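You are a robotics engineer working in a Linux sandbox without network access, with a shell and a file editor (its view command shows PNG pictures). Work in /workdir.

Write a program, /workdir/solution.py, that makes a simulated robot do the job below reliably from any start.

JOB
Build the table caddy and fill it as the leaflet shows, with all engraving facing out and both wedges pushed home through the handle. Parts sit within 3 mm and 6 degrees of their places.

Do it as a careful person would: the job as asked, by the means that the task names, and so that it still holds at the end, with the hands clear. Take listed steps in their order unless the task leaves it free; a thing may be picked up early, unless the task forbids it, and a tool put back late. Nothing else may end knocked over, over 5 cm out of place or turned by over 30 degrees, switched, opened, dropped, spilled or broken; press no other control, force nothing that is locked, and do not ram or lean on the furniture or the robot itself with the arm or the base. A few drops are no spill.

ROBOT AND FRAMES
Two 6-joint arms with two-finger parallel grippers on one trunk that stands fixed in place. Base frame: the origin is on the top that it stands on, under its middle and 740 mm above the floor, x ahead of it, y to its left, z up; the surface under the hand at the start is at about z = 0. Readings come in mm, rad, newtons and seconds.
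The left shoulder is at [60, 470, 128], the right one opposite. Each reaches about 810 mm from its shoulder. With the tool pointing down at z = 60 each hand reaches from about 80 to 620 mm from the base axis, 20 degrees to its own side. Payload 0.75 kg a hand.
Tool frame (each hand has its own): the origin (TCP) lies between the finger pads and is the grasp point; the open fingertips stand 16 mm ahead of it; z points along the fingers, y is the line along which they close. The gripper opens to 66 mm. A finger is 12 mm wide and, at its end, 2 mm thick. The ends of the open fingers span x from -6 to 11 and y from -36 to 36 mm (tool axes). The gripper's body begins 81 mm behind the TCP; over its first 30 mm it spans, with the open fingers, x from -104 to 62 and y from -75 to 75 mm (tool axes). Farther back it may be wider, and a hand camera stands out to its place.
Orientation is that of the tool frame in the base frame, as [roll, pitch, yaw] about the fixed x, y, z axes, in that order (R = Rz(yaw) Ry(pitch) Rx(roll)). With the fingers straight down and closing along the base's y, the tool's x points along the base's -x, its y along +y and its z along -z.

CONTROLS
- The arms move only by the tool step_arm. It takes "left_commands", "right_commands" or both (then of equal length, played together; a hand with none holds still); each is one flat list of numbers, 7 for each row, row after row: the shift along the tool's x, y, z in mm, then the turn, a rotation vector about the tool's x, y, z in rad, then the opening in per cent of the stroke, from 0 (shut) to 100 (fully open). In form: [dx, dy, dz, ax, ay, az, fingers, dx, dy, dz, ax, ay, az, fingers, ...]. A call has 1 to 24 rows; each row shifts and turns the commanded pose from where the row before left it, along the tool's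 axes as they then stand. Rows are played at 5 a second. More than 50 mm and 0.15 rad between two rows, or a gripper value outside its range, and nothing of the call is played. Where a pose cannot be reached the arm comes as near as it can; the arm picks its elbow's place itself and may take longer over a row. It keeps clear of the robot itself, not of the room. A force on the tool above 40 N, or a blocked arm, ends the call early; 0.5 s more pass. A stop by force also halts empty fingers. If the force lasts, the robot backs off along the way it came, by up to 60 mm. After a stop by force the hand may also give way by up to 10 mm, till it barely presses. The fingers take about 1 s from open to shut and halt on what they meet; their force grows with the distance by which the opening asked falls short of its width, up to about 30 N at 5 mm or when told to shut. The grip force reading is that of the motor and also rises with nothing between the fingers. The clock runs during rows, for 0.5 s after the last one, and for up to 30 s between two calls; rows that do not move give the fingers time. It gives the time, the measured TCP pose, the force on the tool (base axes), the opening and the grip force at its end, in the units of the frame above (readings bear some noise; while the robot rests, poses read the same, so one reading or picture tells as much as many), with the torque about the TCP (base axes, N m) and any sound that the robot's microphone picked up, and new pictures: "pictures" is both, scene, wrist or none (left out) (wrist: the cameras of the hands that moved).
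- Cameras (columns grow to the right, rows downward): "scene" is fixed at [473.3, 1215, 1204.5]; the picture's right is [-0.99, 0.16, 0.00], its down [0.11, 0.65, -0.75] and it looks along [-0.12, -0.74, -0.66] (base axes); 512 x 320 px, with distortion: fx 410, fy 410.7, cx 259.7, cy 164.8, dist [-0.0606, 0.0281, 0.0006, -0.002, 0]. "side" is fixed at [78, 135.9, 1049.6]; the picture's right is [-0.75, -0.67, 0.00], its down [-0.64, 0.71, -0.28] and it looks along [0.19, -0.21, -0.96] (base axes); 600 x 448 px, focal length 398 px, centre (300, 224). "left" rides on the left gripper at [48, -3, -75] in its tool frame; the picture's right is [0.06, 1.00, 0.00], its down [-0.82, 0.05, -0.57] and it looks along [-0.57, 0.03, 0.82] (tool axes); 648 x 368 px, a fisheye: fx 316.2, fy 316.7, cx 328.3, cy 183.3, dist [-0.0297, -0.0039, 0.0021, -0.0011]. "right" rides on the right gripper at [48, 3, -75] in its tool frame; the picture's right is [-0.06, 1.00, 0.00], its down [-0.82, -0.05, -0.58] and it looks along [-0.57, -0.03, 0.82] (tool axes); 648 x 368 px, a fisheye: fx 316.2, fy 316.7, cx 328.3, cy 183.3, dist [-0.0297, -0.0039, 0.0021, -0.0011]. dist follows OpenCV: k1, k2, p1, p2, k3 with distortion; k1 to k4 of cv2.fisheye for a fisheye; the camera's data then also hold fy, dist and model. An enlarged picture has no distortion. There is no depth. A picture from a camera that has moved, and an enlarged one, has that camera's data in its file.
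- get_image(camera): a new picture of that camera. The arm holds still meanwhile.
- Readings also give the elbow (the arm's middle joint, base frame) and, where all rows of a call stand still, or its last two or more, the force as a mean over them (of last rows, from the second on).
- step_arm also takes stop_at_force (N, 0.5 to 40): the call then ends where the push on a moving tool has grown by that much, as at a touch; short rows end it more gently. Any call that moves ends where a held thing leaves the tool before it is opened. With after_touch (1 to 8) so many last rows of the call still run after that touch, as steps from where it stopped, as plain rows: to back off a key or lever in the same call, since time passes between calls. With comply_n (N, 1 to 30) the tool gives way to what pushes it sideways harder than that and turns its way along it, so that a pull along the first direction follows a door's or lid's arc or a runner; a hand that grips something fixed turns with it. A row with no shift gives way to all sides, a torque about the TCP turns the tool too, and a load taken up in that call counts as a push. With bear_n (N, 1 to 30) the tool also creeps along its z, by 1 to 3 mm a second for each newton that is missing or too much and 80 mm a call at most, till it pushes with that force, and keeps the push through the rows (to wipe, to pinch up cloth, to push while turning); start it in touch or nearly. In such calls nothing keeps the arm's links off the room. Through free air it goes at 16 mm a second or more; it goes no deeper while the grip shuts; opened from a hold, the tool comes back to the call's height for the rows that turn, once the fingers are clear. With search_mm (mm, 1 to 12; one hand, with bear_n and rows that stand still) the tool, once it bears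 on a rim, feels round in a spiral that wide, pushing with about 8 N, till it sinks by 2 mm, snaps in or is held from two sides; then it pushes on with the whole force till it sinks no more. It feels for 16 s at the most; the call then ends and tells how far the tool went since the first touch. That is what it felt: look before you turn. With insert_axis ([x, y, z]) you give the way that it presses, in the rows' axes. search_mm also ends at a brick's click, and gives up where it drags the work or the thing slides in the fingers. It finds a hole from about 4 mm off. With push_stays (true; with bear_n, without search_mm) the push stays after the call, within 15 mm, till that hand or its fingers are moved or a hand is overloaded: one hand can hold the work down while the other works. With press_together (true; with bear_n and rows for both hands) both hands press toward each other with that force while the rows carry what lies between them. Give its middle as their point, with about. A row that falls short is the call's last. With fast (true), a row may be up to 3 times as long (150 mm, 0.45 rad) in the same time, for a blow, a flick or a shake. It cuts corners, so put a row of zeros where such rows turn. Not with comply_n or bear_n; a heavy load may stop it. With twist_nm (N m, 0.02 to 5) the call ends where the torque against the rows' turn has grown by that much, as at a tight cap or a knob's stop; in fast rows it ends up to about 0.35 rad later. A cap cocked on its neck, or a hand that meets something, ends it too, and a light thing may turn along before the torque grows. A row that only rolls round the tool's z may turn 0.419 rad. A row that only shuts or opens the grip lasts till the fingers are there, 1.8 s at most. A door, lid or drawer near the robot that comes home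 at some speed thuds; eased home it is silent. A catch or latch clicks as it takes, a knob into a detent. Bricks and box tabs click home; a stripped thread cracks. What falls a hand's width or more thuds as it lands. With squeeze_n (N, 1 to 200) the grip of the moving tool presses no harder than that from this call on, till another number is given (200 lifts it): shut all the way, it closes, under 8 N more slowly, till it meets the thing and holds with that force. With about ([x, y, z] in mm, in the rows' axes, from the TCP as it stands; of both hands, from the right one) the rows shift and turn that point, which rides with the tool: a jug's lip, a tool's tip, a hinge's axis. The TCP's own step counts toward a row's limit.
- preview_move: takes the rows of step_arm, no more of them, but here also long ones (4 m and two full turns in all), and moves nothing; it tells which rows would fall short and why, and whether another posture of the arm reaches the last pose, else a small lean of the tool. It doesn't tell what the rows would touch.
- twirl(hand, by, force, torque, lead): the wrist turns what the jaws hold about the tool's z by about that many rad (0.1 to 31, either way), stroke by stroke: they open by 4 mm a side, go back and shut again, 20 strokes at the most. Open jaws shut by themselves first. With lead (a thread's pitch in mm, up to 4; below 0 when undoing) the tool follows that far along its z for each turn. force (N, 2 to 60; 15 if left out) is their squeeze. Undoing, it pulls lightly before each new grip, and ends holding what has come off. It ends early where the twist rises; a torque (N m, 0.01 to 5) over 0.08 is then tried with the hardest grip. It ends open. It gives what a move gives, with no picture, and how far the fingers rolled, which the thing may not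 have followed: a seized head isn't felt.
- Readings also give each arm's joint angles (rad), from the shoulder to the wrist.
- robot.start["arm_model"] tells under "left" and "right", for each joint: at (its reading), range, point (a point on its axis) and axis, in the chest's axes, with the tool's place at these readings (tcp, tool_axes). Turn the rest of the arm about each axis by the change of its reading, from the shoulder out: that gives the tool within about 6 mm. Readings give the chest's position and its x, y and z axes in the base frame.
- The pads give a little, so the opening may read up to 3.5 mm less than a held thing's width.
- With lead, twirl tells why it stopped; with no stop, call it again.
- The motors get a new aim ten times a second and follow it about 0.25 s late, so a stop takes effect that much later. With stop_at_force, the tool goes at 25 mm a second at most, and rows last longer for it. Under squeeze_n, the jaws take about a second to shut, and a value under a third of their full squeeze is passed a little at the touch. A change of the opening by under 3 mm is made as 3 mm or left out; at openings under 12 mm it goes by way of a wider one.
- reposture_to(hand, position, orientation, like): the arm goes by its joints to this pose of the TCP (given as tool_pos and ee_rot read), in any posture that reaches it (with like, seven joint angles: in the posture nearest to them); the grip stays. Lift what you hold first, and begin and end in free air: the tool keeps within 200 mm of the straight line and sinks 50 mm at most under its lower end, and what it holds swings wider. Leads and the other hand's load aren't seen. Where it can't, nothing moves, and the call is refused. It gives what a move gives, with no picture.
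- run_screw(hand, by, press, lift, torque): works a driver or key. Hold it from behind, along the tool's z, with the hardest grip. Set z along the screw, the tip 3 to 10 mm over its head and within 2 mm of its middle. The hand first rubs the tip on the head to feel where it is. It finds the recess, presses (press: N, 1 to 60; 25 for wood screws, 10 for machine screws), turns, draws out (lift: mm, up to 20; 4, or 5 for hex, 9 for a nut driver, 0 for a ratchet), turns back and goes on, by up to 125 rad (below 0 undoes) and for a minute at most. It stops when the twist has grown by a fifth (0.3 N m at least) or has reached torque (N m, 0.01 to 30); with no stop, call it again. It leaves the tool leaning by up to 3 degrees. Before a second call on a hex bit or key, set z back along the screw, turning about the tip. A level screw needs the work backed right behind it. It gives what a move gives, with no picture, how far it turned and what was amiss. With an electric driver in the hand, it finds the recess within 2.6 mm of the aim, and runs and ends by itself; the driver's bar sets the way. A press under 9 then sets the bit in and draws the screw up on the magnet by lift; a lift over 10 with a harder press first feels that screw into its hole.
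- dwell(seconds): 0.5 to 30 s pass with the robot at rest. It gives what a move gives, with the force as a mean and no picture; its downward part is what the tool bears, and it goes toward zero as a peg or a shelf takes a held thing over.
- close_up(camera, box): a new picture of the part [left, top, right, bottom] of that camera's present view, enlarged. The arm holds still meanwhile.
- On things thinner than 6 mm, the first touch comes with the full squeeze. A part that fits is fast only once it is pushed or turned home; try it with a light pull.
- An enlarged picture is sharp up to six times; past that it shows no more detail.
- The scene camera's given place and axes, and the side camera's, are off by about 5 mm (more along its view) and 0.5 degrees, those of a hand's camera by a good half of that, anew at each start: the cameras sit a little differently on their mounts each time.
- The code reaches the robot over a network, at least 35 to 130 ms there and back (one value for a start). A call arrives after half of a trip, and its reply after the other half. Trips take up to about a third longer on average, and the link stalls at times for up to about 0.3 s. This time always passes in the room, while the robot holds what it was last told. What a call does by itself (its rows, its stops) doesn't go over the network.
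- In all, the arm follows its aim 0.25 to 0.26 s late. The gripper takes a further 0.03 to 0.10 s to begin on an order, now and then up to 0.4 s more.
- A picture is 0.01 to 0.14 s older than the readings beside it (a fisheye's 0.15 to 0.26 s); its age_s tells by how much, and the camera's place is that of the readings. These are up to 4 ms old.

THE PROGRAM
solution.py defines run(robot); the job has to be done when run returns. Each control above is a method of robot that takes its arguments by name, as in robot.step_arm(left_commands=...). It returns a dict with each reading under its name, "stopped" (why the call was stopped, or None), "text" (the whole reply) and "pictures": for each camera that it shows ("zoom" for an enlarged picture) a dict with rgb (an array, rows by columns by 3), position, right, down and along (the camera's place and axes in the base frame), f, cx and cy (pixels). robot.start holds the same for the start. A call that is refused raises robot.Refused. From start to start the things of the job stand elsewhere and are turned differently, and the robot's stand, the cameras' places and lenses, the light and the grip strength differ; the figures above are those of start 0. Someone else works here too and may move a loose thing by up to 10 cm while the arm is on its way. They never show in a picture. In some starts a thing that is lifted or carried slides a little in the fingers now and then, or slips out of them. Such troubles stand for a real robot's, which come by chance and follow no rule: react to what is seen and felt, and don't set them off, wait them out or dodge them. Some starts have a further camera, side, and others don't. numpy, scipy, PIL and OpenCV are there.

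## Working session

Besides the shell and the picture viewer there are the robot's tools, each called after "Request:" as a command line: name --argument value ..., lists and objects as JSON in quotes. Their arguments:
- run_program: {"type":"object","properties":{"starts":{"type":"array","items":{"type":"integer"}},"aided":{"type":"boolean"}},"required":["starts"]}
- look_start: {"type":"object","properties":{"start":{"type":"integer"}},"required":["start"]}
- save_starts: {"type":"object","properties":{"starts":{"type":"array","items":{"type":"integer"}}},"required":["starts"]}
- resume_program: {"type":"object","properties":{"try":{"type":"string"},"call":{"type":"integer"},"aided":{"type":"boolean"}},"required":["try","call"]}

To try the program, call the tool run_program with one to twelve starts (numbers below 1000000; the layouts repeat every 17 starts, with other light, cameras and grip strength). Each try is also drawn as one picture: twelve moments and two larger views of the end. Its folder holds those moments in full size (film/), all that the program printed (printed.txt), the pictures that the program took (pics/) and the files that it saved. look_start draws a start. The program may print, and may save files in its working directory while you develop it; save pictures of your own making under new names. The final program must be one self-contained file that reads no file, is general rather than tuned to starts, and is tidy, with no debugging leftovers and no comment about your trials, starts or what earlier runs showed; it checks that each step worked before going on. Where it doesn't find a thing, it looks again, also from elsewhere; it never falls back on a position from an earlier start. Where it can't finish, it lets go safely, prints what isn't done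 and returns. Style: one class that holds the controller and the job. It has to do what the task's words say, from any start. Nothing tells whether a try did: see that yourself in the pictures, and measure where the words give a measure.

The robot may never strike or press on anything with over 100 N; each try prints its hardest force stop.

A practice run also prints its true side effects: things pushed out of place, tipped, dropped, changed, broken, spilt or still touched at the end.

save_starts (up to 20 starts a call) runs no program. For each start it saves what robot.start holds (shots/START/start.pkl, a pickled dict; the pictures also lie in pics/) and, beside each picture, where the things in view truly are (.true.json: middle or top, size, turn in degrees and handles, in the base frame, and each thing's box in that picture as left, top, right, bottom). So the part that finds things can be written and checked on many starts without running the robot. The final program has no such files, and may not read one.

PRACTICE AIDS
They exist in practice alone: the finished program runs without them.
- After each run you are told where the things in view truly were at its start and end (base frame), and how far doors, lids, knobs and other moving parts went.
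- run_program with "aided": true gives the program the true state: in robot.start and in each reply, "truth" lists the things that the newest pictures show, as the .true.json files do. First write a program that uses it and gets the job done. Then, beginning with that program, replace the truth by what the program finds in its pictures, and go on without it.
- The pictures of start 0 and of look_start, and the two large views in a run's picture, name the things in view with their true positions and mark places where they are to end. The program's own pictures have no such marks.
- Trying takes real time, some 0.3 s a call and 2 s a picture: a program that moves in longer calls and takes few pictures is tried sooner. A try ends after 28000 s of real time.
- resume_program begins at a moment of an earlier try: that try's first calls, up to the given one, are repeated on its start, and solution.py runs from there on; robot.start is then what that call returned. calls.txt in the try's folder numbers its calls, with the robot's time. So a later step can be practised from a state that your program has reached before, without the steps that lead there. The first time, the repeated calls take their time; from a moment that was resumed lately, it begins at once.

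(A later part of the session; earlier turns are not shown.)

```bash
cd /workdir; cat > tools_tab.py <<'E'
import json,glob,pickle
for s in range(17):
    T={}
    allt=[]
    for f in glob.glob(f'shots/{s}/pics/*.true.json'):
        for t in json.load(open(f))['things']:
            k=(t['name'],tuple(t['centre']))
            T[k]=t
    d=pickle.load(open(f'shots/{s}/start.pkl','rb'))
    print('START',s,list(d['pictures']),d['left_tool_pos'],d['right_tool_pos'],d['pictures']['scene']['position'], d['pictures'].get('side',{}).get('position'))
    for k in sorted(T):
        t=T[k]; print('   ',t['name'],t['centre'],t['size'],t['yaw'],t['tilt'],t['foot_top_z'])
E
python3 tools_tab.py
```

```text
START 0 ['scene', 'right', 'left', 'side'] [342.0, 83.3, 207.8] [329.8, -257.2, 278.4] [ 473.3 1215.  1204.5] [  78.   135.9 1049.6]
    caddy base [244.0, -34.0, 5.0] [212.0, 132.0, 10.0] 148.0 0 [0.0, 11.0]
    caddy deck [315.0, -290.0, 23.0] [212.0, 132.0, 6.0] -90.0 0 [20.0, 26.0]
    caddy end wall [240.0, 245.0, 40.0] [118.0, 64.0, 6.0] -90.0 90 [8.0, 72.0]
    caddy end wall [295.0, 245.0, 40.0] [118.0, 64.0, 6.0] -90.0 90 [8.0, 72.0]
    caddy handle [460.0, 245.0, 75.0] [185.0, 133.0, 6.0] -90.0 90 [8.0, 141.0]
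    caddy leaflet [600.0, 28.0, 133.0] [420.0, 193.0, 265.0] -91.0 0 [0.0, 265.0]
    caddy wedge [445.0, -102.0, 24.0] [36.0, 32.0, 6.0] -90.0 90 [8.0, 40.0]
    engraved caddy wall [350.0, 245.0, 37.0] [185.0, 58.0, 6.0] -90.0 90 [8.0, 66.0]
    engraved caddy wall [405.0, 245.0, 37.0] [185.0, 58.0, 6.0] -90.0 90 [8.0, 66.0]
    ketchup bottle [156.0, -211.0, 73.0] [42.0, 42.0, 146.0] -103.0 0 [0.0, 146.0]
    menu plaque [445.0, 50.0, 64.0] [55.0, 112.0, 6.0] -90.0 90 [8.0, 120.0]
    mustard bottle [430.0, -214.0, 73.0] [42.0, 42.0, 146.0] -83.0 0 [0.0, 146.0]
    pepper shaker [558.0, -278.0, 44.0] [34.0, 34.0, 88.0] 161.0 0 [0.0, 88.0]
    salt shaker [242.0, -450.0, 44.0] [34.0, 34.0, 88.0] 36.0 0 [0.0, 88.0]
    toothpick dispenser [518.0, -362.0, 44.0] [27.0, 27.0, 87.0] -139.0 0 [0.0, 87.0]
START 1 ['scene', 'right', 'left', 'side'] [337.6, 100.4, 208.2] [374.6, -182.4, 209.7] [-244.7  554.1  730.1] [  14.7  -70.4 1104.7]
    caddy base [211.0, 57.0, 5.0] [212.0, 132.0, 10.0] -91.0 0 [0.0, 11.0]
    caddy deck [265.0, -240.0, 23.0] [212.0, 132.0, 6.0] -90.0 0 [20.0, 26.0]
    caddy end wall [190.0, 295.0, 40.0] [118.0, 64.0, 6.0] -90.0 90 [8.0, 72.0]
    caddy end wall [245.0, 295.0, 40.0] [118.0, 64.0, 6.0] -90.0 90 [8.0, 72.0]
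    caddy handle [410.0, 295.0, 75.0] [185.0, 133.0, 6.0] -90.0 90 [8.0, 141.0]
    caddy leaflet [549.0, 89.0, 133.0] [420.0, 193.0, 265.0] -90.0 0 [0.0, 265.0]
    caddy wedge [395.0, -52.0, 24.0] [36.0, 32.0, 6.0] -90.0 90 [8.0, 40.0]
    caddy wedge [395.0, 13.0, 24.0] [36.0, 32.0, 6.0] -90.0 90 [8.0, 40.0]
    engraved caddy wall [300.0, 295.0, 37.0] [185.0, 58.0, 6.0] -90.0 90 [8.0, 66.0]
    engraved caddy wall [355.0, 295.0, 37.0] [185.0, 58.0, 6.0] -90.0 90 [8.0, 66.0]
    ketchup bottle [502.0, -330.0, 73.0] [42.0, 42.0, 146.0] -72.0 0 [0.0, 146.0]
    menu plaque [395.0, 100.0, 64.0] [55.0, 112.0, 6.0] -90.0 90 [8.0, 120.0]
    mustard bottle [496.0, -191.0, 73.0] [42.0, 42.0, 146.0] 78.0 0 [0.0, 146.0]
    pepper shaker [393.0, -265.0, 44.0] [34.0, 34.0, 88.0] -115.0 0 [0.0, 88.0]
    salt shaker [458.0, -467.0, 44.0] [34.0, 34.0, 88.0] -108.0 0 [0.0, 88.0]
    toothpick dispenser [105.0, -142.0, 44.0] [27.0, 27.0, 87.0] -102.0 0 [0.0, 87.0]
START 2 ['scene', 'right', 'left', 'side'] [287.9, 20.5, 254.5] [375.4, -288.9, 250.4] [195.8 966.7 963.8] [  34.9 -167.7 1108.6]
    caddy base [246.0, -108.0, 5.0] [212.0, 132.0, 10.0] 177.0 0 [0.0, 11.0]
    caddy deck [261.0, -254.0, 22.0] [212.0, 132.0, 6.0] -103.0 12 [0.0, 45.0]
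    caddy end wall [240.0, 245.0, 40.0] [118.0, 64.0, 6.0] -90.0 90 [8.0, 72.0]
    caddy end wall [295.0, 245.0, 40.0] [118.0, 64.0, 6.0] -90.0 90 [8.0, 72.0]
    caddy handle [460.0, 245.0, 75.0] [185.0, 133.0, 6.0] -90.0 90 [8.0, 141.0]
    caddy leaflet [609.0, 30.0, 133.0] [420.0, 193.0, 265.0] -89.0 0 [0.0, 265.0]
    caddy wedge [445.0, -102.0, 24.0] [36.0, 32.0, 6.0] -90.0 90 [8.0, 40.0]
    caddy wedge [445.0, -37.0, 24.0] [36.0, 32.0, 6.0] -90.0 90 [8.0, 40.0]
    engraved caddy wall [350.0, 245.0, 37.0] [185.0, 58.0, 6.0] -90.0 90 [8.0, 66.0]
    engraved caddy wall [405.0, 245.0, 37.0] [185.0, 58.0, 6.0] -90.0 90 [8.0, 66.0]
    ketchup bottle [427.0, -200.0, 73.0] [42.0, 42.0, 146.0] 3.0 0 [0.0, 146.0]
    menu plaque [445.0, 50.0, 64.0] [55.0, 112.0, 6.0] -90.0 90 [8.0, 120.0]
    mustard bottle [447.0, -294.0, 73.0] [42.0, 42.0, 146.0] -135.0 0 [0.0, 146.0]
    pepper shaker [519.0, -356.0, 44.0] [34.0, 34.0, 88.0] -3.0 0 [0.0, 88.0]
    salt shaker [198.0, -488.0, 44.0] [34.0, 34.0, 88.0] 79.0 0 [0.0, 88.0]
    toothpick dispenser [553.0, -485.0, 44.0] [27.0, 27.0, 87.0] -138.0 0 [0.0, 87.0]
START 3 ['scene', 'right', 'left', 'side'] [394.6, 470.8, 202.2] [319.3, -440.3, 303.3] [-42.8 647.2 897.7] [ 210.2  185.2 1211.4]
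    caddy base [194.0, -79.0, 5.0] [212.0, 132.0, 10.0] -29.0 0 [0.0, 11.0]
    caddy deck [265.0, -340.0, 23.0] [212.0, 132.0, 6.0] -90.0 0 [20.0, 26.0]
    caddy end wall [190.0, 195.0, 40.0] [118.0, 64.0, 6.0] -90.0 90 [8.0, 72.0]
    caddy end wall [245.0, 195.0, 40.0] [118.0, 64.0, 6.0] -90.0 90 [8.0, 72.0]
    caddy handle [410.0, 195.0, 75.0] [185.0, 133.0, 6.0] -90.0 90 [8.0, 141.0]
    caddy wedge [395.0, -152.0, 24.0] [36.0, 32.0, 6.0] -90.0 90 [8.0, 40.0]
    caddy wedge [395.0, -87.0, 24.0] [36.0, 32.0, 6.0] -90.0 90 [8.0, 40.0]
    engraved caddy wall [300.0, 195.0, 37.0] [185.0, 58.0, 6.0] -90.0 90 [8.0, 66.0]
    engraved caddy wall [355.0, 195.0, 37.0] [185.0, 58.0, 6.0] -90.0 90 [8.0, 66.0]
    folded orange t-shirt [279.0, 833.0, 52.0] [215.0, 244.0, 21.0] -90.0 0 [40.0, 64.0]
    ketchup bottle [201.0, -594.0, 73.0] [42.0, 42.0, 146.0] -132.0 0 [0.0, 146.0]
    menu plaque [395.0, 0.0, 64.0] [55.0, 112.0, 6.0] -90.0 90 [8.0, 120.0]
    mustard bottle [383.0, -552.0, 73.0] [42.0, 42.0, 146.0] 131.0 0 [0.0, 146.0]
    pepper shaker [414.0, -239.0, 44.0] [34.0, 34.0, 88.0] 66.0 0 [0.0, 88.0]
    salt shaker [566.0, -514.0, 44.0] [34.0, 34.0, 88.0] 27.0 0 [0.0, 88.0]
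    toothpick dispenser [531.0, -310.0, 44.0] [27.0, 27.0, 87.0] -9.0 0 [0.0, 87.0]
START 4 ['scene', 'right', 'left', 'side'] [322.3, 145.3, 248.0] [323.0, -140.8, 262.2] [-401.6  731.9  879. ] [ 409.   228.9 1052.6]
    caddy base [196.0, 42.0, 5.0] [212.0, 132.0, 10.0] -44.0 0 [0.0, 11.0]
    caddy deck [315.0, -290.0, 23.0] [212.0, 132.0, 6.0] -90.0 0 [20.0, 26.0]
    caddy end wall [240.0, 245.0, 40.0] [118.0, 64.0, 6.0] -90.0 90 [8.0, 72.0]
    caddy end wall [295.0, 245.0, 40.0] [118.0, 64.0, 6.0] -90.0 90 [8.0, 72.0]
    caddy handle [460.0, 245.0, 75.0] [185.0, 133.0, 6.0] -90.0 90 [8.0, 141.0]
    caddy leaflet [601.0, 2.0, 133.0] [420.0, 193.0, 265.0] -94.0 0 [0.0, 265.0]
    caddy wedge [445.0, -102.0, 24.0] [36.0, 32.0, 6.0] -90.0 90 [8.0, 40.0]
    caddy wedge [445.0, -37.0, 24.0] [36.0, 32.0, 6.0] -90.0 90 [8.0, 40.0]
    engraved caddy wall [350.0, 245.0, 37.0] [185.0, 58.0, 6.0] -90.0 90 [8.0, 66.0]
    engraved caddy wall [405.0, 245.0, 37.0] [185.0, 58.0, 6.0] -90.0 90 [8.0, 66.0]
    ketchup bottle [431.0, -167.0, 73.0] [42.0, 42.0, 146.0] 90.0 0 [0.0, 146.0]
    menu plaque [445.0, 50.0, 64.0] [55.0, 112.0, 6.0] -90.0 90 [8.0, 120.0]
    mustard bottle [441.0, -569.0, 73.0] [42.0, 42.0, 146.0] -69.0 0 [0.0, 146.0]
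    pepper shaker [592.0, -287.0, 44.0] [34.0, 34.0, 88.0] 18.0 0 [0.0, 88.0]
    salt shaker [469.0, -442.0, 44.0] [34.0, 34.0, 88.0] 102.0 0 [0.0, 88.0]
    toothpick dispenser [239.0, -550.0, 44.0] [27.0, 27.0, 87.0] -49.0 0 [0.0, 87.0]
START 5 ['scene', 'right', 'left', 'side'] [346.7, 61.2, 207.9] [405.1, -317.3, 253.4] [590.5 539.6 810.2] [ -48.9  -72.7 1076.8]
    caddy base [150.0, -31.0, 5.0] [212.0, 132.0, 10.0] 93.0 0 [0.0, 11.0]
    caddy deck [315.0, -290.0, 23.0] [212.0, 132.0, 6.0] -90.0 0 [20.0, 26.0]
    caddy end wall [240.0, 245.0, 40.0] [118.0, 64.0, 6.0] -90.0 90 [8.0, 72.0]
    caddy end wall [295.0, 245.0, 40.0] [118.0, 64.0, 6.0] -90.0 90 [8.0, 72.0]
    caddy handle [460.0, 245.0, 75.0] [185.0, 133.0, 6.0] -90.0 90 [8.0, 141.0]
    caddy leaflet [608.0, 6.0, 133.0] [420.0, 193.0, 265.0] -92.0 0 [0.0, 265.0]
    caddy wedge [445.0, -102.0, 24.0] [36.0, 32.0, 6.0] -90.0 90 [8.0, 40.0]
    caddy wedge [445.0, -37.0, 24.0] [36.0, 32.0, 6.0] -90.0 90 [8.0, 40.0]
    engraved caddy wall [350.0, 245.0, 37.0] [185.0, 58.0, 6.0] -90.0 90 [8.0, 66.0]
    engraved caddy wall [405.0, 245.0, 37.0] [185.0, 58.0, 6.0] -90.0 90 [8.0, 66.0]
    ketchup bottle [584.0, -405.0, 73.0] [42.0, 42.0, 146.0] 20.0 0 [0.0, 146.0]
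    menu plaque [445.0, 50.0, 64.0] [55.0, 112.0, 6.0] -90.0 90 [8.0, 120.0]
    mustard bottle [277.0, 60.0, 73.0] [42.0, 42.0, 146.0] 72.0 0 [0.0, 146.0]
    pepper shaker [423.0, -436.0, 44.0] [34.0, 34.0, 88.0] -69.0 0 [0.0, 88.0]
    salt shaker [546.0, -254.0, 44.0] [34.0, 34.0, 88.0] 37.0 0 [0.0, 88.0]
    toothpick dispenser [276.0, -485.0, 44.0] [27.0, 27.0, 87.0] 117.0 0 [0.0, 87.0]
START 6 ['scene', 'right', 'left', 'side'] [333.9, 111.9, 209.2] [327.0, -129.6, 209.3] [-256.7  504.7  726.8] [ 349.3 -323.  1477.7]
    caddy base [195.0, -42.0, 5.0] [212.0, 132.0, 10.0] -95.0 0 [0.0, 11.0]
    caddy deck [315.0, -290.0, 23.0] [212.0, 132.0, 6.0] -90.0 0 [20.0, 26.0]
    caddy end wall [240.0, 245.0, 40.0] [118.0, 64.0, 6.0] -90.0 90 [8.0, 72.0]
    caddy end wall [295.0, 245.0, 40.0] [118.0, 64.0, 6.0] -90.0 90 [8.0, 72.0]
    caddy handle [460.0, 245.0, 75.0] [185.0, 133.0, 6.0] -90.0 90 [8.0, 141.0]
    caddy leaflet [607.0, 18.0, 133.0] [420.0, 193.0, 265.0] -92.0 0 [0.0, 265.0]
    caddy wedge [445.0, -102.0, 24.0] [36.0, 32.0, 6.0] -90.0 90 [8.0, 40.0]
    caddy wedge [445.0, -37.0, 24.0] [36.0, 32.0, 6.0] -90.0 90 [8.0, 40.0]
    engraved caddy wall [350.0, 245.0, 37.0] [185.0, 58.0, 6.0] -90.0 90 [8.0, 66.0]
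    engraved caddy wall [405.0, 245.0, 37.0] [185.0, 58.0, 6.0] -90.0 90 [8.0, 66.0]
    ketchup bottle [337.0, 15.0, 73.0] [42.0, 42.0, 146.0] 16.0 0 [0.0, 146.0]
    menu plaque [445.0, 50.0, 64.0] [55.0, 112.0, 6.0] -90.0 90 [8.0, 120.0]
    mustard bottle [365.0, 97.0, 73.0] [42.0, 42.0, 146.0] 63.0 0 [0.0, 146.0]
    pepper shaker [490.0, -248.0, 44.0] [34.0, 34.0, 88.0] 155.0 0 [0.0, 88.0]
    salt shaker [209.0, -469.0, 44.0] [34.0, 34.0, 88.0] 28.0 0 [0.0, 88.0]
    toothpick dispenser [349.0, -578.0, 44.0] [27.0, 27.0, 87.0] -80.0 0 [0.0, 87.0]
START 7 ['scene', 'right', 'left', 'side'] [378.5, 175.5, 208.6] [318.0, -152.4, 209.8] [   6.9 -401.6  905.2] [ 104.8  -40.  1400.2]
    caddy base [195.0, 27.0, 5.0] [212.0, 132.0, 10.0] -22.0 0 [0.0, 11.0]
    caddy deck [315.0, -240.0, 23.0] [212.0, 132.0, 6.0] -90.0 0 [20.0, 26.0]
    caddy end wall [240.0, 295.0, 40.0] [118.0, 64.0, 6.0] -90.0 90 [8.0, 72.0]
    caddy end wall [295.0, 295.0, 40.0] [118.0, 64.0, 6.0] -90.0 90 [8.0, 72.0]
    caddy handle [460.0, 295.0, 75.0] [185.0, 133.0, 6.0] -90.0 90 [8.0, 141.0]
    caddy leaflet [604.0, 106.0, 133.0] [420.0, 193.0, 265.0] -92.0 0 [0.0, 265.0]
    caddy wedge [445.0, -52.0, 24.0] [36.0, 32.0, 6.0] -90.0 90 [8.0, 40.0]
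    caddy wedge [445.0, 13.0, 24.0] [36.0, 32.0, 6.0] -90.0 90 [8.0, 40.0]
    engraved caddy wall [350.0, 295.0, 37.0] [185.0, 58.0, 6.0] -90.0 90 [8.0, 66.0]
    engraved caddy wall [405.0, 295.0, 37.0] [185.0, 58.0, 6.0] -90.0 90 [8.0, 66.0]
    ketchup bottle [631.0, -218.0, 73.0] [42.0, 42.0, 146.0] 4.0 0 [0.0, 146.0]
    menu plaque [445.0, 100.0, 64.0] [55.0, 112.0, 6.0] -90.0 90 [8.0, 120.0]
    mustard bottle [393.0, -60.0, 73.0] [42.0, 42.0, 146.0] 88.0 0 [0.0, 146.0]
    pepper shaker [195.0, -203.0, 44.0] [34.0, 34.0, 88.0] -85.0 0 [0.0, 88.0]
    salt shaker [488.0, -155.0, 44.0] [34.0, 34.0, 88.0] -13.0 0 [0.0, 88.0]
    toothpick dispenser [413.0, -338.0, 44.0] [27.0, 27.0, 87.0] -73.0 0 [0.0, 87.0]
START 8 ['scene', 'right', 'left', 'side'] [349.1, 43.0, 207.6] [297.5, -294.6, 324.2] [584.5 433.9 870. ] [ -96.9  147.4 1379.1]
    caddy base [214.0, -71.0, 5.0] [212.0, 132.0, 10.0] -32.0 0 [0.0, 11.0]
    caddy deck [236.0, -239.0, 19.0] [212.0, 132.0, 6.0] -105.0 8 [3.0, 35.0]
    caddy end wall [240.0, 245.0, 40.0] [118.0, 64.0, 6.0] -90.0 90 [8.0, 72.0]
    caddy end wall [295.0, 245.0, 40.0] [118.0, 64.0, 6.0] -90.0 90 [8.0, 72.0]
    caddy handle [460.0, 245.0, 75.0] [185.0, 133.0, 6.0] -90.0 90 [8.0, 141.0]
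    caddy leaflet [599.0, 59.0, 133.0] [420.0, 193.0, 265.0] -88.0 0 [0.0, 265.0]
    caddy wedge [445.0, -102.0, 24.0] [36.0, 32.0, 6.0] -90.0 90 [8.0, 40.0]
    caddy wedge [445.0, -37.0, 24.0] [36.0, 32.0, 6.0] -90.0 90 [8.0, 40.0]
    engraved caddy wall [350.0, 245.0, 37.0] [185.0, 58.0, 6.0] -90.0 90 [8.0, 66.0]
    engraved caddy wall [405.0, 245.0, 37.0] [185.0, 58.0, 6.0] -90.0 90 [8.0, 66.0]
    ketchup bottle [427.0, -198.0, 73.0] [42.0, 42.0, 146.0] -115.0 0 [0.0, 146.0]
    menu plaque [445.0, 50.0, 64.0] [55.0, 112.0, 6.0] -90.0 90 [8.0, 120.0]
    mustard bottle [561.0, -242.0, 73.0] [42.0, 42.0, 146.0] 0.0 0 [0.0, 146.0]
    pepper shaker [338.0, -531.0, 44.0] [34.0, 34.0, 88.0] -107.0 0 [0.0, 88.0]
    salt shaker [497.0, -388.0, 44.0] [34.0, 34.0, 88.0] -108.0 0 [0.0, 88.0]
    toothpick dispenser [388.0, -316.0, 44.0] [27.0, 27.0, 87.0] -14.0 0 [0.0, 87.0]
START 9 ['scene', 'right', 'left', 'side'] [286.9, 16.2, 207.9] [325.4, -262.2, 275.1] [ 396.3 1195.9 1229. ] [ -83.   -83.8 1068.8]
    caddy base [219.0, 0.0, 5.0] [212.0, 132.0, 10.0] 127.0 0 [0.0, 11.0]
    caddy deck [265.0, -290.0, 23.0] [212.0, 132.0, 6.0] -90.0 0 [20.0, 26.0]
    caddy end wall [190.0, 245.0, 40.0] [118.0, 64.0, 6.0] -90.0 90 [8.0, 72.0]
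    caddy end wall [245.0, 245.0, 40.0] [118.0, 64.0, 6.0] -90.0 90 [8.0, 72.0]
    caddy handle [410.0, 245.0, 75.0] [185.0, 133.0, 6.0] -90.0 90 [8.0, 141.0]
    caddy leaflet [544.0, -15.0, 133.0] [420.0, 193.0, 265.0] -93.0 0 [0.0, 265.0]
    caddy wedge [395.0, -102.0, 24.0] [36.0, 32.0, 6.0] -90.0 90 [8.0, 40.0]
    caddy wedge [395.0, -37.0, 24.0] [36.0, 32.0, 6.0] -90.0 90 [8.0, 40.0]
    engraved caddy wall [300.0, 245.0, 37.0] [185.0, 58.0, 6.0] -90.0 90 [8.0, 66.0]
    engraved caddy wall [355.0, 245.0, 37.0] [185.0, 58.0, 6.0] -90.0 90 [8.0, 66.0]
    ketchup bottle [449.0, -313.0, 73.0] [42.0, 42.0, 146.0] -120.0 0 [0.0, 146.0]
    menu plaque [395.0, 50.0, 64.0] [55.0, 112.0, 6.0] -90.0 90 [8.0, 120.0]
    mustard bottle [383.0, -190.0, 73.0] [42.0, 42.0, 146.0] 77.0 0 [0.0, 146.0]
    pepper shaker [288.0, -484.0, 44.0] [34.0, 34.0, 88.0] -64.0 0 [0.0, 88.0]
    salt shaker [274.0, -550.0, 44.0] [34.0, 34.0, 88.0] 51.0 0 [0.0, 88.0]
    toothpick dispenser [365.0, -439.0, 44.0] [27.0, 27.0, 87.0] -130.0 0 [0.0, 87.0]
START 10 ['scene', 'right', 'left', 'side'] [394.0, 468.8, 201.8] [243.5, -373.0, 315.2] [-33.1 570.5 949.6] [-210.1  219.  1455.4]
    caddy base [199.0, -98.0, 5.0] [212.0, 132.0, 10.0] -86.0 0 [0.0, 11.0]
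    caddy deck [265.0, -340.0, 23.0] [212.0, 132.0, 6.0] -90.0 0 [20.0, 26.0]
    caddy end wall [190.0, 195.0, 40.0] [118.0, 64.0, 6.0] -90.0 90 [8.0, 72.0]
    caddy end wall [245.0, 195.0, 40.0] [118.0, 64.0, 6.0] -90.0 90 [8.0, 72.0]
    caddy handle [410.0, 195.0, 75.0] [185.0, 133.0, 6.0] -90.0 90 [8.0, 141.0]
    caddy wedge [395.0, -152.0, 24.0] [36.0, 32.0, 6.0] -90.0 90 [8.0, 40.0]
    caddy wedge [395.0, -87.0, 24.0] [36.0, 32.0, 6.0] -90.0 90 [8.0, 40.0]
    engraved caddy wall [300.0, 195.0, 37.0] [185.0, 58.0, 6.0] -90.0 90 [8.0, 66.0]
    engraved caddy wall [355.0, 195.0, 37.0] [185.0, 58.0, 6.0] -90.0 90 [8.0, 66.0]
    folded orange t-shirt [279.0, 833.0, 52.0] [215.0, 244.0, 21.0] -90.0 0 [40.0, 64.0]
    ketchup bottle [382.0, -510.0, 73.0] [42.0, 42.0, 146.0] 110.0 0 [0.0, 146.0]
    menu plaque [395.0, 0.0, 64.0] [55.0, 112.0, 6.0] -90.0 90 [8.0, 120.0]
    mustard bottle [389.0, -228.0, 73.0] [42.0, 42.0, 146.0] -94.0 0 [0.0, 146.0]
    pepper shaker [182.0, -549.0, 44.0] [34.0, 34.0, 88.0] -39.0 0 [0.0, 88.0]
    salt shaker [411.0, -394.0, 44.0] [34.0, 34.0, 88.0] 88.0 0 [0.0, 88.0]
    toothpick dispenser [381.0, -449.0, 44.0] [27.0, 27.0, 87.0] 88.0 0 [0.0, 87.0]
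START 11 ['scene', 'right', 'left', 'side'] [336.3, 106.5, 208.6] [285.0, -209.1, 288.1] [ 442.6  877.8 1045.4] [ 47.  822.7 348.7]
    caddy base [209.0, 40.0, 5.0] [212.0, 132.0, 10.0] -124.0 0 [0.0, 11.0]
    caddy deck [265.0, -240.0, 23.0] [212.0, 132.0, 6.0] -90.0 0 [20.0, 26.0]
    caddy end wall [190.0, 295.0, 40.0] [118.0, 64.0, 6.0] -90.0 90 [8.0, 72.0]
    caddy end wall [245.0, 295.0, 40.0] [118.0, 64.0, 6.0] -90.0 90 [8.0, 72.0]
    caddy handle [410.0, 295.0, 75.0] [185.0, 133.0, 6.0] -90.0 90 [8.0, 141.0]
    caddy leaflet [540.0, 75.0, 133.0] [420.0, 193.0, 265.0] -94.0 0 [0.0, 265.0]
    caddy wedge [395.0, -52.0, 24.0] [36.0, 32.0, 6.0] -90.0 90 [8.0, 40.0]
    caddy wedge [395.0, 13.0, 24.0] [36.0, 32.0, 6.0] -90.0 90 [8.0, 40.0]
    engraved caddy wall [300.0, 295.0, 37.0] [185.0, 58.0, 6.0] -90.0 90 [8.0, 66.0]
    engraved caddy wall [355.0, 295.0, 37.0] [185.0, 58.0, 6.0] -90.0 90 [8.0, 66.0]
    ketchup bottle [608.0, -355.0, 73.0] [42.0, 42.0, 146.0] 85.0 0 [0.0, 146.0]
    menu plaque [395.0, 100.0, 64.0] [55.0, 112.0, 6.0] -90.0 90 [8.0, 120.0]
    mustard bottle [375.0, -220.0, 73.0] [42.0, 42.0, 146.0] -105.0 0 [0.0, 146.0]
    pepper shaker [543.0, -396.0, 44.0] [34.0, 34.0, 88.0] 22.0 0 [0.0, 88.0]
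    salt shaker [338.0, -499.0, 44.0] [34.0, 34.0, 88.0] -125.0 0 [0.0, 88.0]
    toothpick dispenser [434.0, -397.0, 44.0] [27.0, 27.0, 87.0] 73.0 0 [0.0, 87.0]
START 12 ['scene', 'right', 'left', 'side'] [280.7, 66.5, 269.8] [293.2, -197.3, 292.3] [599.5 503.5 800. ] [  69.1 -141.1 1085.9]
    caddy base [254.0, 2.0, 5.0] [212.0, 132.0, 10.0] -44.0 0 [0.0, 11.0]
    caddy deck [315.0, -290.0, 23.0] [212.0, 132.0, 6.0] -90.0 0 [20.0, 26.0]
    caddy end wall [240.0, 245.0, 40.0] [118.0, 64.0, 6.0] -90.0 90 [8.0, 72.0]
    caddy end wall [295.0, 245.0, 40.0] [118.0, 64.0, 6.0] -90.0 90 [8.0, 72.0]
    caddy handle [460.0, 245.0, 75.0] [185.0, 133.0, 6.0] -90.0 90 [8.0, 141.0]
    caddy leaflet [608.0, 91.0, 133.0] [420.0, 193.0, 265.0] -87.0 0 [0.0, 265.0]
    caddy wedge [445.0, -102.0, 24.0] [36.0, 32.0, 6.0] -90.0 90 [8.0, 40.0]
    caddy wedge [445.0, -37.0, 24.0] [36.0, 32.0, 6.0] -90.0 90 [8.0, 40.0]
    engraved caddy wall [350.0, 245.0, 37.0] [185.0, 58.0, 6.0] -90.0 90 [8.0, 66.0]
    engraved caddy wall [405.0, 245.0, 37.0] [185.0, 58.0, 6.0] -90.0 90 [8.0, 66.0]
    ketchup bottle [508.0, -182.0, 73.0] [42.0, 42.0, 146.0] 167.0 0 [0.0, 146.0]
    menu plaque [445.0, 50.0, 64.0] [55.0, 112.0, 6.0] -90.0 90 [8.0, 120.0]
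    mustard bottle [509.0, -412.0, 73.0] [42.0, 42.0, 146.0] 89.0 0 [0.0, 146.0]
    pepper shaker [395.0, -448.0, 44.0] [34.0, 34.0, 88.0] -107.0 0 [0.0, 88.0]
    salt shaker [284.0, -519.0, 44.0] [34.0, 34.0, 88.0] 131.0 0 [0.0, 88.0]
    toothpick dispenser [493.0, -262.0, 44.0] [27.0, 27.0, 87.0] 155.0 0 [0.0, 87.0]
START 13 ['scene', 'right', 'left', 'side'] [286.9, 0.3, 207.6] [305.9, -322.7, 242.1] [ 48.  431.1 965.7] [ -91.1 -178.5 1484.4]
    caddy base [256.0, -44.0, 5.0] [212.0, 132.0, 10.0] 106.0 0 [0.0, 11.0]
    caddy deck [315.0, -290.0, 23.0] [212.0, 132.0, 6.0] -90.0 0 [20.0, 26.0]
    caddy end wall [240.0, 245.0, 40.0] [118.0, 64.0, 6.0] -90.0 90 [8.0, 72.0]
    caddy end wall [295.0, 245.0, 40.0] [118.0, 64.0, 6.0] -90.0 90 [8.0, 72.0]
    caddy handle [460.0, 245.0, 75.0] [185.0, 133.0, 6.0] -90.0 90 [8.0, 141.0]
    caddy leaflet [613.0, -41.0, 133.0] [420.0, 193.0, 265.0] -90.0 0 [0.0, 265.0]
    caddy wedge [445.0, -102.0, 24.0] [36.0, 32.0, 6.0] -90.0 90 [8.0, 40.0]
    caddy wedge [445.0, -37.0, 24.0] [36.0, 32.0, 6.0] -90.0 90 [8.0, 40.0]
    engraved caddy wall [350.0, 245.0, 37.0] [185.0, 58.0, 6.0] -90.0 90 [8.0, 66.0]
    engraved caddy wall [405.0, 245.0, 37.0] [185.0, 58.0, 6.0] -90.0 90 [8.0, 66.0]
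    ketchup bottle [459.0, -411.0, 73.0] [42.0, 42.0, 146.0] 154.0 0 [0.0, 146.0]
    menu plaque [445.0, 50.0, 64.0] [55.0, 112.0, 6.0] -90.0 90 [8.0, 120.0]
    mustard bottle [417.0, -564.0, 21.0] [42.0, 42.0, 146.0] 146.0 90 [-8.0, 50.0]
    pepper shaker [459.0, -570.0, 44.0] [34.0, 34.0, 88.0] -15.0 0 [0.0, 88.0]
    salt shaker [415.0, -329.0, 44.0] [34.0, 34.0, 88.0] -177.0 0 [0.0, 88.0]
    toothpick dispenser [116.0, -261.0, 44.0] [27.0, 27.0, 87.0] -95.0 0 [0.0, 87.0]
START 14 ['scene', 'right', 'left', 'side'] [394.9, 470.8, 205.0] [369.1, -307.8, 210.8] [-399.  1233.8 1138.8] [ 555.9  -86.9 1506.8]
    caddy base [205.0, -32.0, 5.0] [212.0, 132.0, 10.0] -122.0 0 [0.0, 11.0]
    caddy deck [315.0, -290.0, 23.0] [212.0, 132.0, 6.0] -90.0 0 [20.0, 26.0]
    caddy end wall [240.0, 245.0, 40.0] [118.0, 64.0, 6.0] -90.0 90 [8.0, 72.0]
    caddy end wall [295.0, 245.0, 40.0] [118.0, 64.0, 6.0] -90.0 90 [8.0, 72.0]
    caddy handle [460.0, 245.0, 75.0] [185.0, 133.0, 6.0] -90.0 90 [8.0, 141.0]
    caddy leaflet [593.0, 41.0, 133.0] [420.0, 193.0, 265.0] -95.0 0 [0.0, 265.0]
    caddy wedge [445.0, -102.0, 24.0] [36.0, 32.0, 6.0] -90.0 90 [8.0, 40.0]
    caddy wedge [445.0, -37.0, 24.0] [36.0, 32.0, 6.0] -90.0 90 [8.0, 40.0]
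    engraved caddy wall [350.0, 245.0, 37.0] [185.0, 58.0, 6.0] -90.0 90 [8.0, 66.0]
    engraved caddy wall [405.0, 245.0, 37.0] [185.0, 58.0, 6.0] -90.0 90 [8.0, 66.0]
    ketchup bottle [599.0, -408.0, 73.0] [42.0, 42.0, 146.0] -123.0 0 [0.0, 146.0]
    menu plaque [445.0, 50.0, 64.0] [55.0, 112.0, 6.0] -90.0 90 [8.0, 120.0]
    mustard bottle [427.0, -210.0, 73.0] [42.0, 42.0, 146.0] 170.0 0 [0.0, 146.0]
    pepper shaker [292.0, -569.0, 44.0] [34.0, 34.0, 88.0] 107.0 0 [0.0, 88.0]
    salt shaker [516.0, -280.0, 44.0] [34.0, 34.0, 88.0] -1.0 0 [0.0, 88.0]
    toothpick dispenser [267.0, -444.0, 44.0] [27.0, 27.0, 87.0] -74.0 0 [0.0, 87.0]
START 15 ['scene', 'right', 'left', 'side'] [286.9, -12.7, 206.8] [365.2, -402.7, 244.0] [502.8 595.6 729.5] [-166.5 -454.  1388.1]
    caddy base [186.0, -67.0, 5.0] [212.0, 132.0, 10.0] -64.0 0 [0.0, 11.0]
    caddy deck [265.0, -290.0, 23.0] [212.0, 132.0, 6.0] -90.0 0 [20.0, 26.0]
    caddy end wall [190.0, 245.0, 40.0] [118.0, 64.0, 6.0] -90.0 90 [8.0, 72.0]
    caddy end wall [245.0, 245.0, 40.0] [118.0, 64.0, 6.0] -90.0 90 [8.0, 72.0]
    caddy handle [410.0, 245.0, 75.0] [185.0, 133.0, 6.0] -90.0 90 [8.0, 141.0]
    caddy leaflet [550.0, 40.0, 133.0] [420.0, 193.0, 265.0] -89.0 0 [0.0, 265.0]
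    caddy wedge [395.0, -102.0, 24.0] [36.0, 32.0, 6.0] -90.0 90 [8.0, 40.0]
    caddy wedge [395.0, -37.0, 24.0] [36.0, 32.0, 6.0] -90.0 90 [8.0, 40.0]
    engraved caddy wall [300.0, 245.0, 37.0] [185.0, 58.0, 6.0] -90.0 90 [8.0, 66.0]
    engraved caddy wall [355.0, 245.0, 37.0] [185.0, 58.0, 6.0] -90.0 90 [8.0, 66.0]
    ketchup bottle [341.0, -555.0, 73.0] [42.0, 42.0, 146.0] -152.0 0 [0.0, 146.0]
    menu plaque [395.0, 50.0, 64.0] [55.0, 112.0, 6.0] -90.0 90 [8.0, 120.0]
    mustard bottle [399.0, -189.0, 73.0] [42.0, 42.0, 146.0] 80.0 0 [0.0, 146.0]
    pepper shaker [437.0, -451.0, 44.0] [34.0, 34.0, 88.0] 36.0 0 [0.0, 88.0]
    salt shaker [378.0, -365.0, 44.0] [34.0, 34.0, 88.0] -136.0 0 [0.0, 88.0]
    toothpick dispenser [339.0, -474.0, 44.0] [27.0, 27.0, 87.0] 167.0 0 [0.0, 87.0]
START 16 ['scene', 'right', 'left', 'side'] [344.1, 73.8, 207.6] [392.5, -271.3, 209.6] [579.1 549.2 823.7] [  57.5   49.7 1096. ]
    caddy base [250.0, 21.0, 5.0] [212.0, 132.0, 10.0] 173.0 0 [0.0, 11.0]
    caddy deck [315.0, -290.0, 23.0] [212.0, 132.0, 6.0] -90.0 0 [20.0, 26.0]
    caddy end wall [240.0, 245.0, 40.0] [118.0, 64.0, 6.0] -90.0 90 [8.0, 72.0]
    caddy end wall [295.0, 245.0, 40.0] [118.0, 64.0, 6.0] -90.0 90 [8.0, 72.0]
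    caddy handle [460.0, 245.0, 75.0] [185.0, 133.0, 6.0] -90.0 90 [8.0, 141.0]
    caddy leaflet [614.0, 10.0, 133.0] [420.0, 193.0, 265.0] -90.0 0 [0.0, 265.0]
    caddy wedge [445.0, -102.0, 24.0] [36.0, 32.0, 6.0] -90.0 90 [8.0, 40.0]
    caddy wedge [445.0, -37.0, 24.0] [36.0, 32.0, 6.0] -90.0 90 [8.0, 40.0]
    engraved caddy wall [350.0, 245.0, 37.0] [185.0, 58.0, 6.0] -90.0 90 [8.0, 66.0]
    engraved caddy wall [405.0, 245.0, 37.0] [185.0, 58.0, 6.0] -90.0 90 [8.0, 66.0]
    ketchup bottle [644.0, -406.0, 73.0] [42.0, 42.0, 146.0] -172.0 0 [0.0, 146.0]
    menu plaque [445.0, 50.0, 64.0] [55.0, 112.0, 6.0] -90.0 90 [8.0, 120.0]
    mustard bottle [374.0, -105.0, 73.0] [42.0, 42.0, 146.0] -151.0 0 [0.0, 146.0]
    pepper shaker [159.0, -96.0, 44.0] [34.0, 34.0, 88.0] 144.0 0 [0.0, 88.0]
    salt shaker [371.0, -502.0, 44.0] [34.0, 34.0, 88.0] -122.0 0 [0.0, 88.0]
    toothpick dispenser [466.0, -256.0, 44.0] [27.0, 27.0, 87.0] 34.0 0 [0.0, 87.0]
```

```bash
cd /workdir; cat > mont.py <<'E'
import sys,cv2,numpy as np
def mont(files,cols,out,scale=1.0,labels=True):
    ims=[cv2.imread(f) if isinstance(f,str) else f for f in files]
    ims=[cv2.resize(i,None,fx=scale,fy=scale,interpolation=cv2.INTER_CUBIC if scale>1 else cv2.INTER_AREA) for i in ims]
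    h=max(i.shape[0] for i in ims); w=max(i.shape[1] for i in ims)
    rows=(len(ims)+cols-1)//cols
    M=np.zeros((rows*h,cols*w,3),np.uint8)
    for k,i in enumerate(ims):
        r,c=divmod(k,cols); M[r*h:r*h+i.shape[0],c*w:c*w+i.shape[1]]=i
        if labels and isinstance(files[k],str): cv2.putText(M,files[k][-28:],(c*w+3,r*h+12),0,0.4,(0,255,255),1)
    cv2.imwrite(out,M)
if __name__=='__main__':
    mont(sys.argv[4:],int(sys.argv[2]),sys.argv[1],float(sys.argv[3]))
E
mkdir -p v; python3 mont.py v/a.png 3 1 shots/{0,1,2,3,4,5,6,7,8}/pics/000_side.png; python3 mont.py v/b.png 3 1 shots/{9,10,11,12,13,14,15,16}/pics/000_side.png; python3 mont.py v/c.png 4 1 shots/{0..16}/pics/000_scene.png
```

```text
(no output)
```

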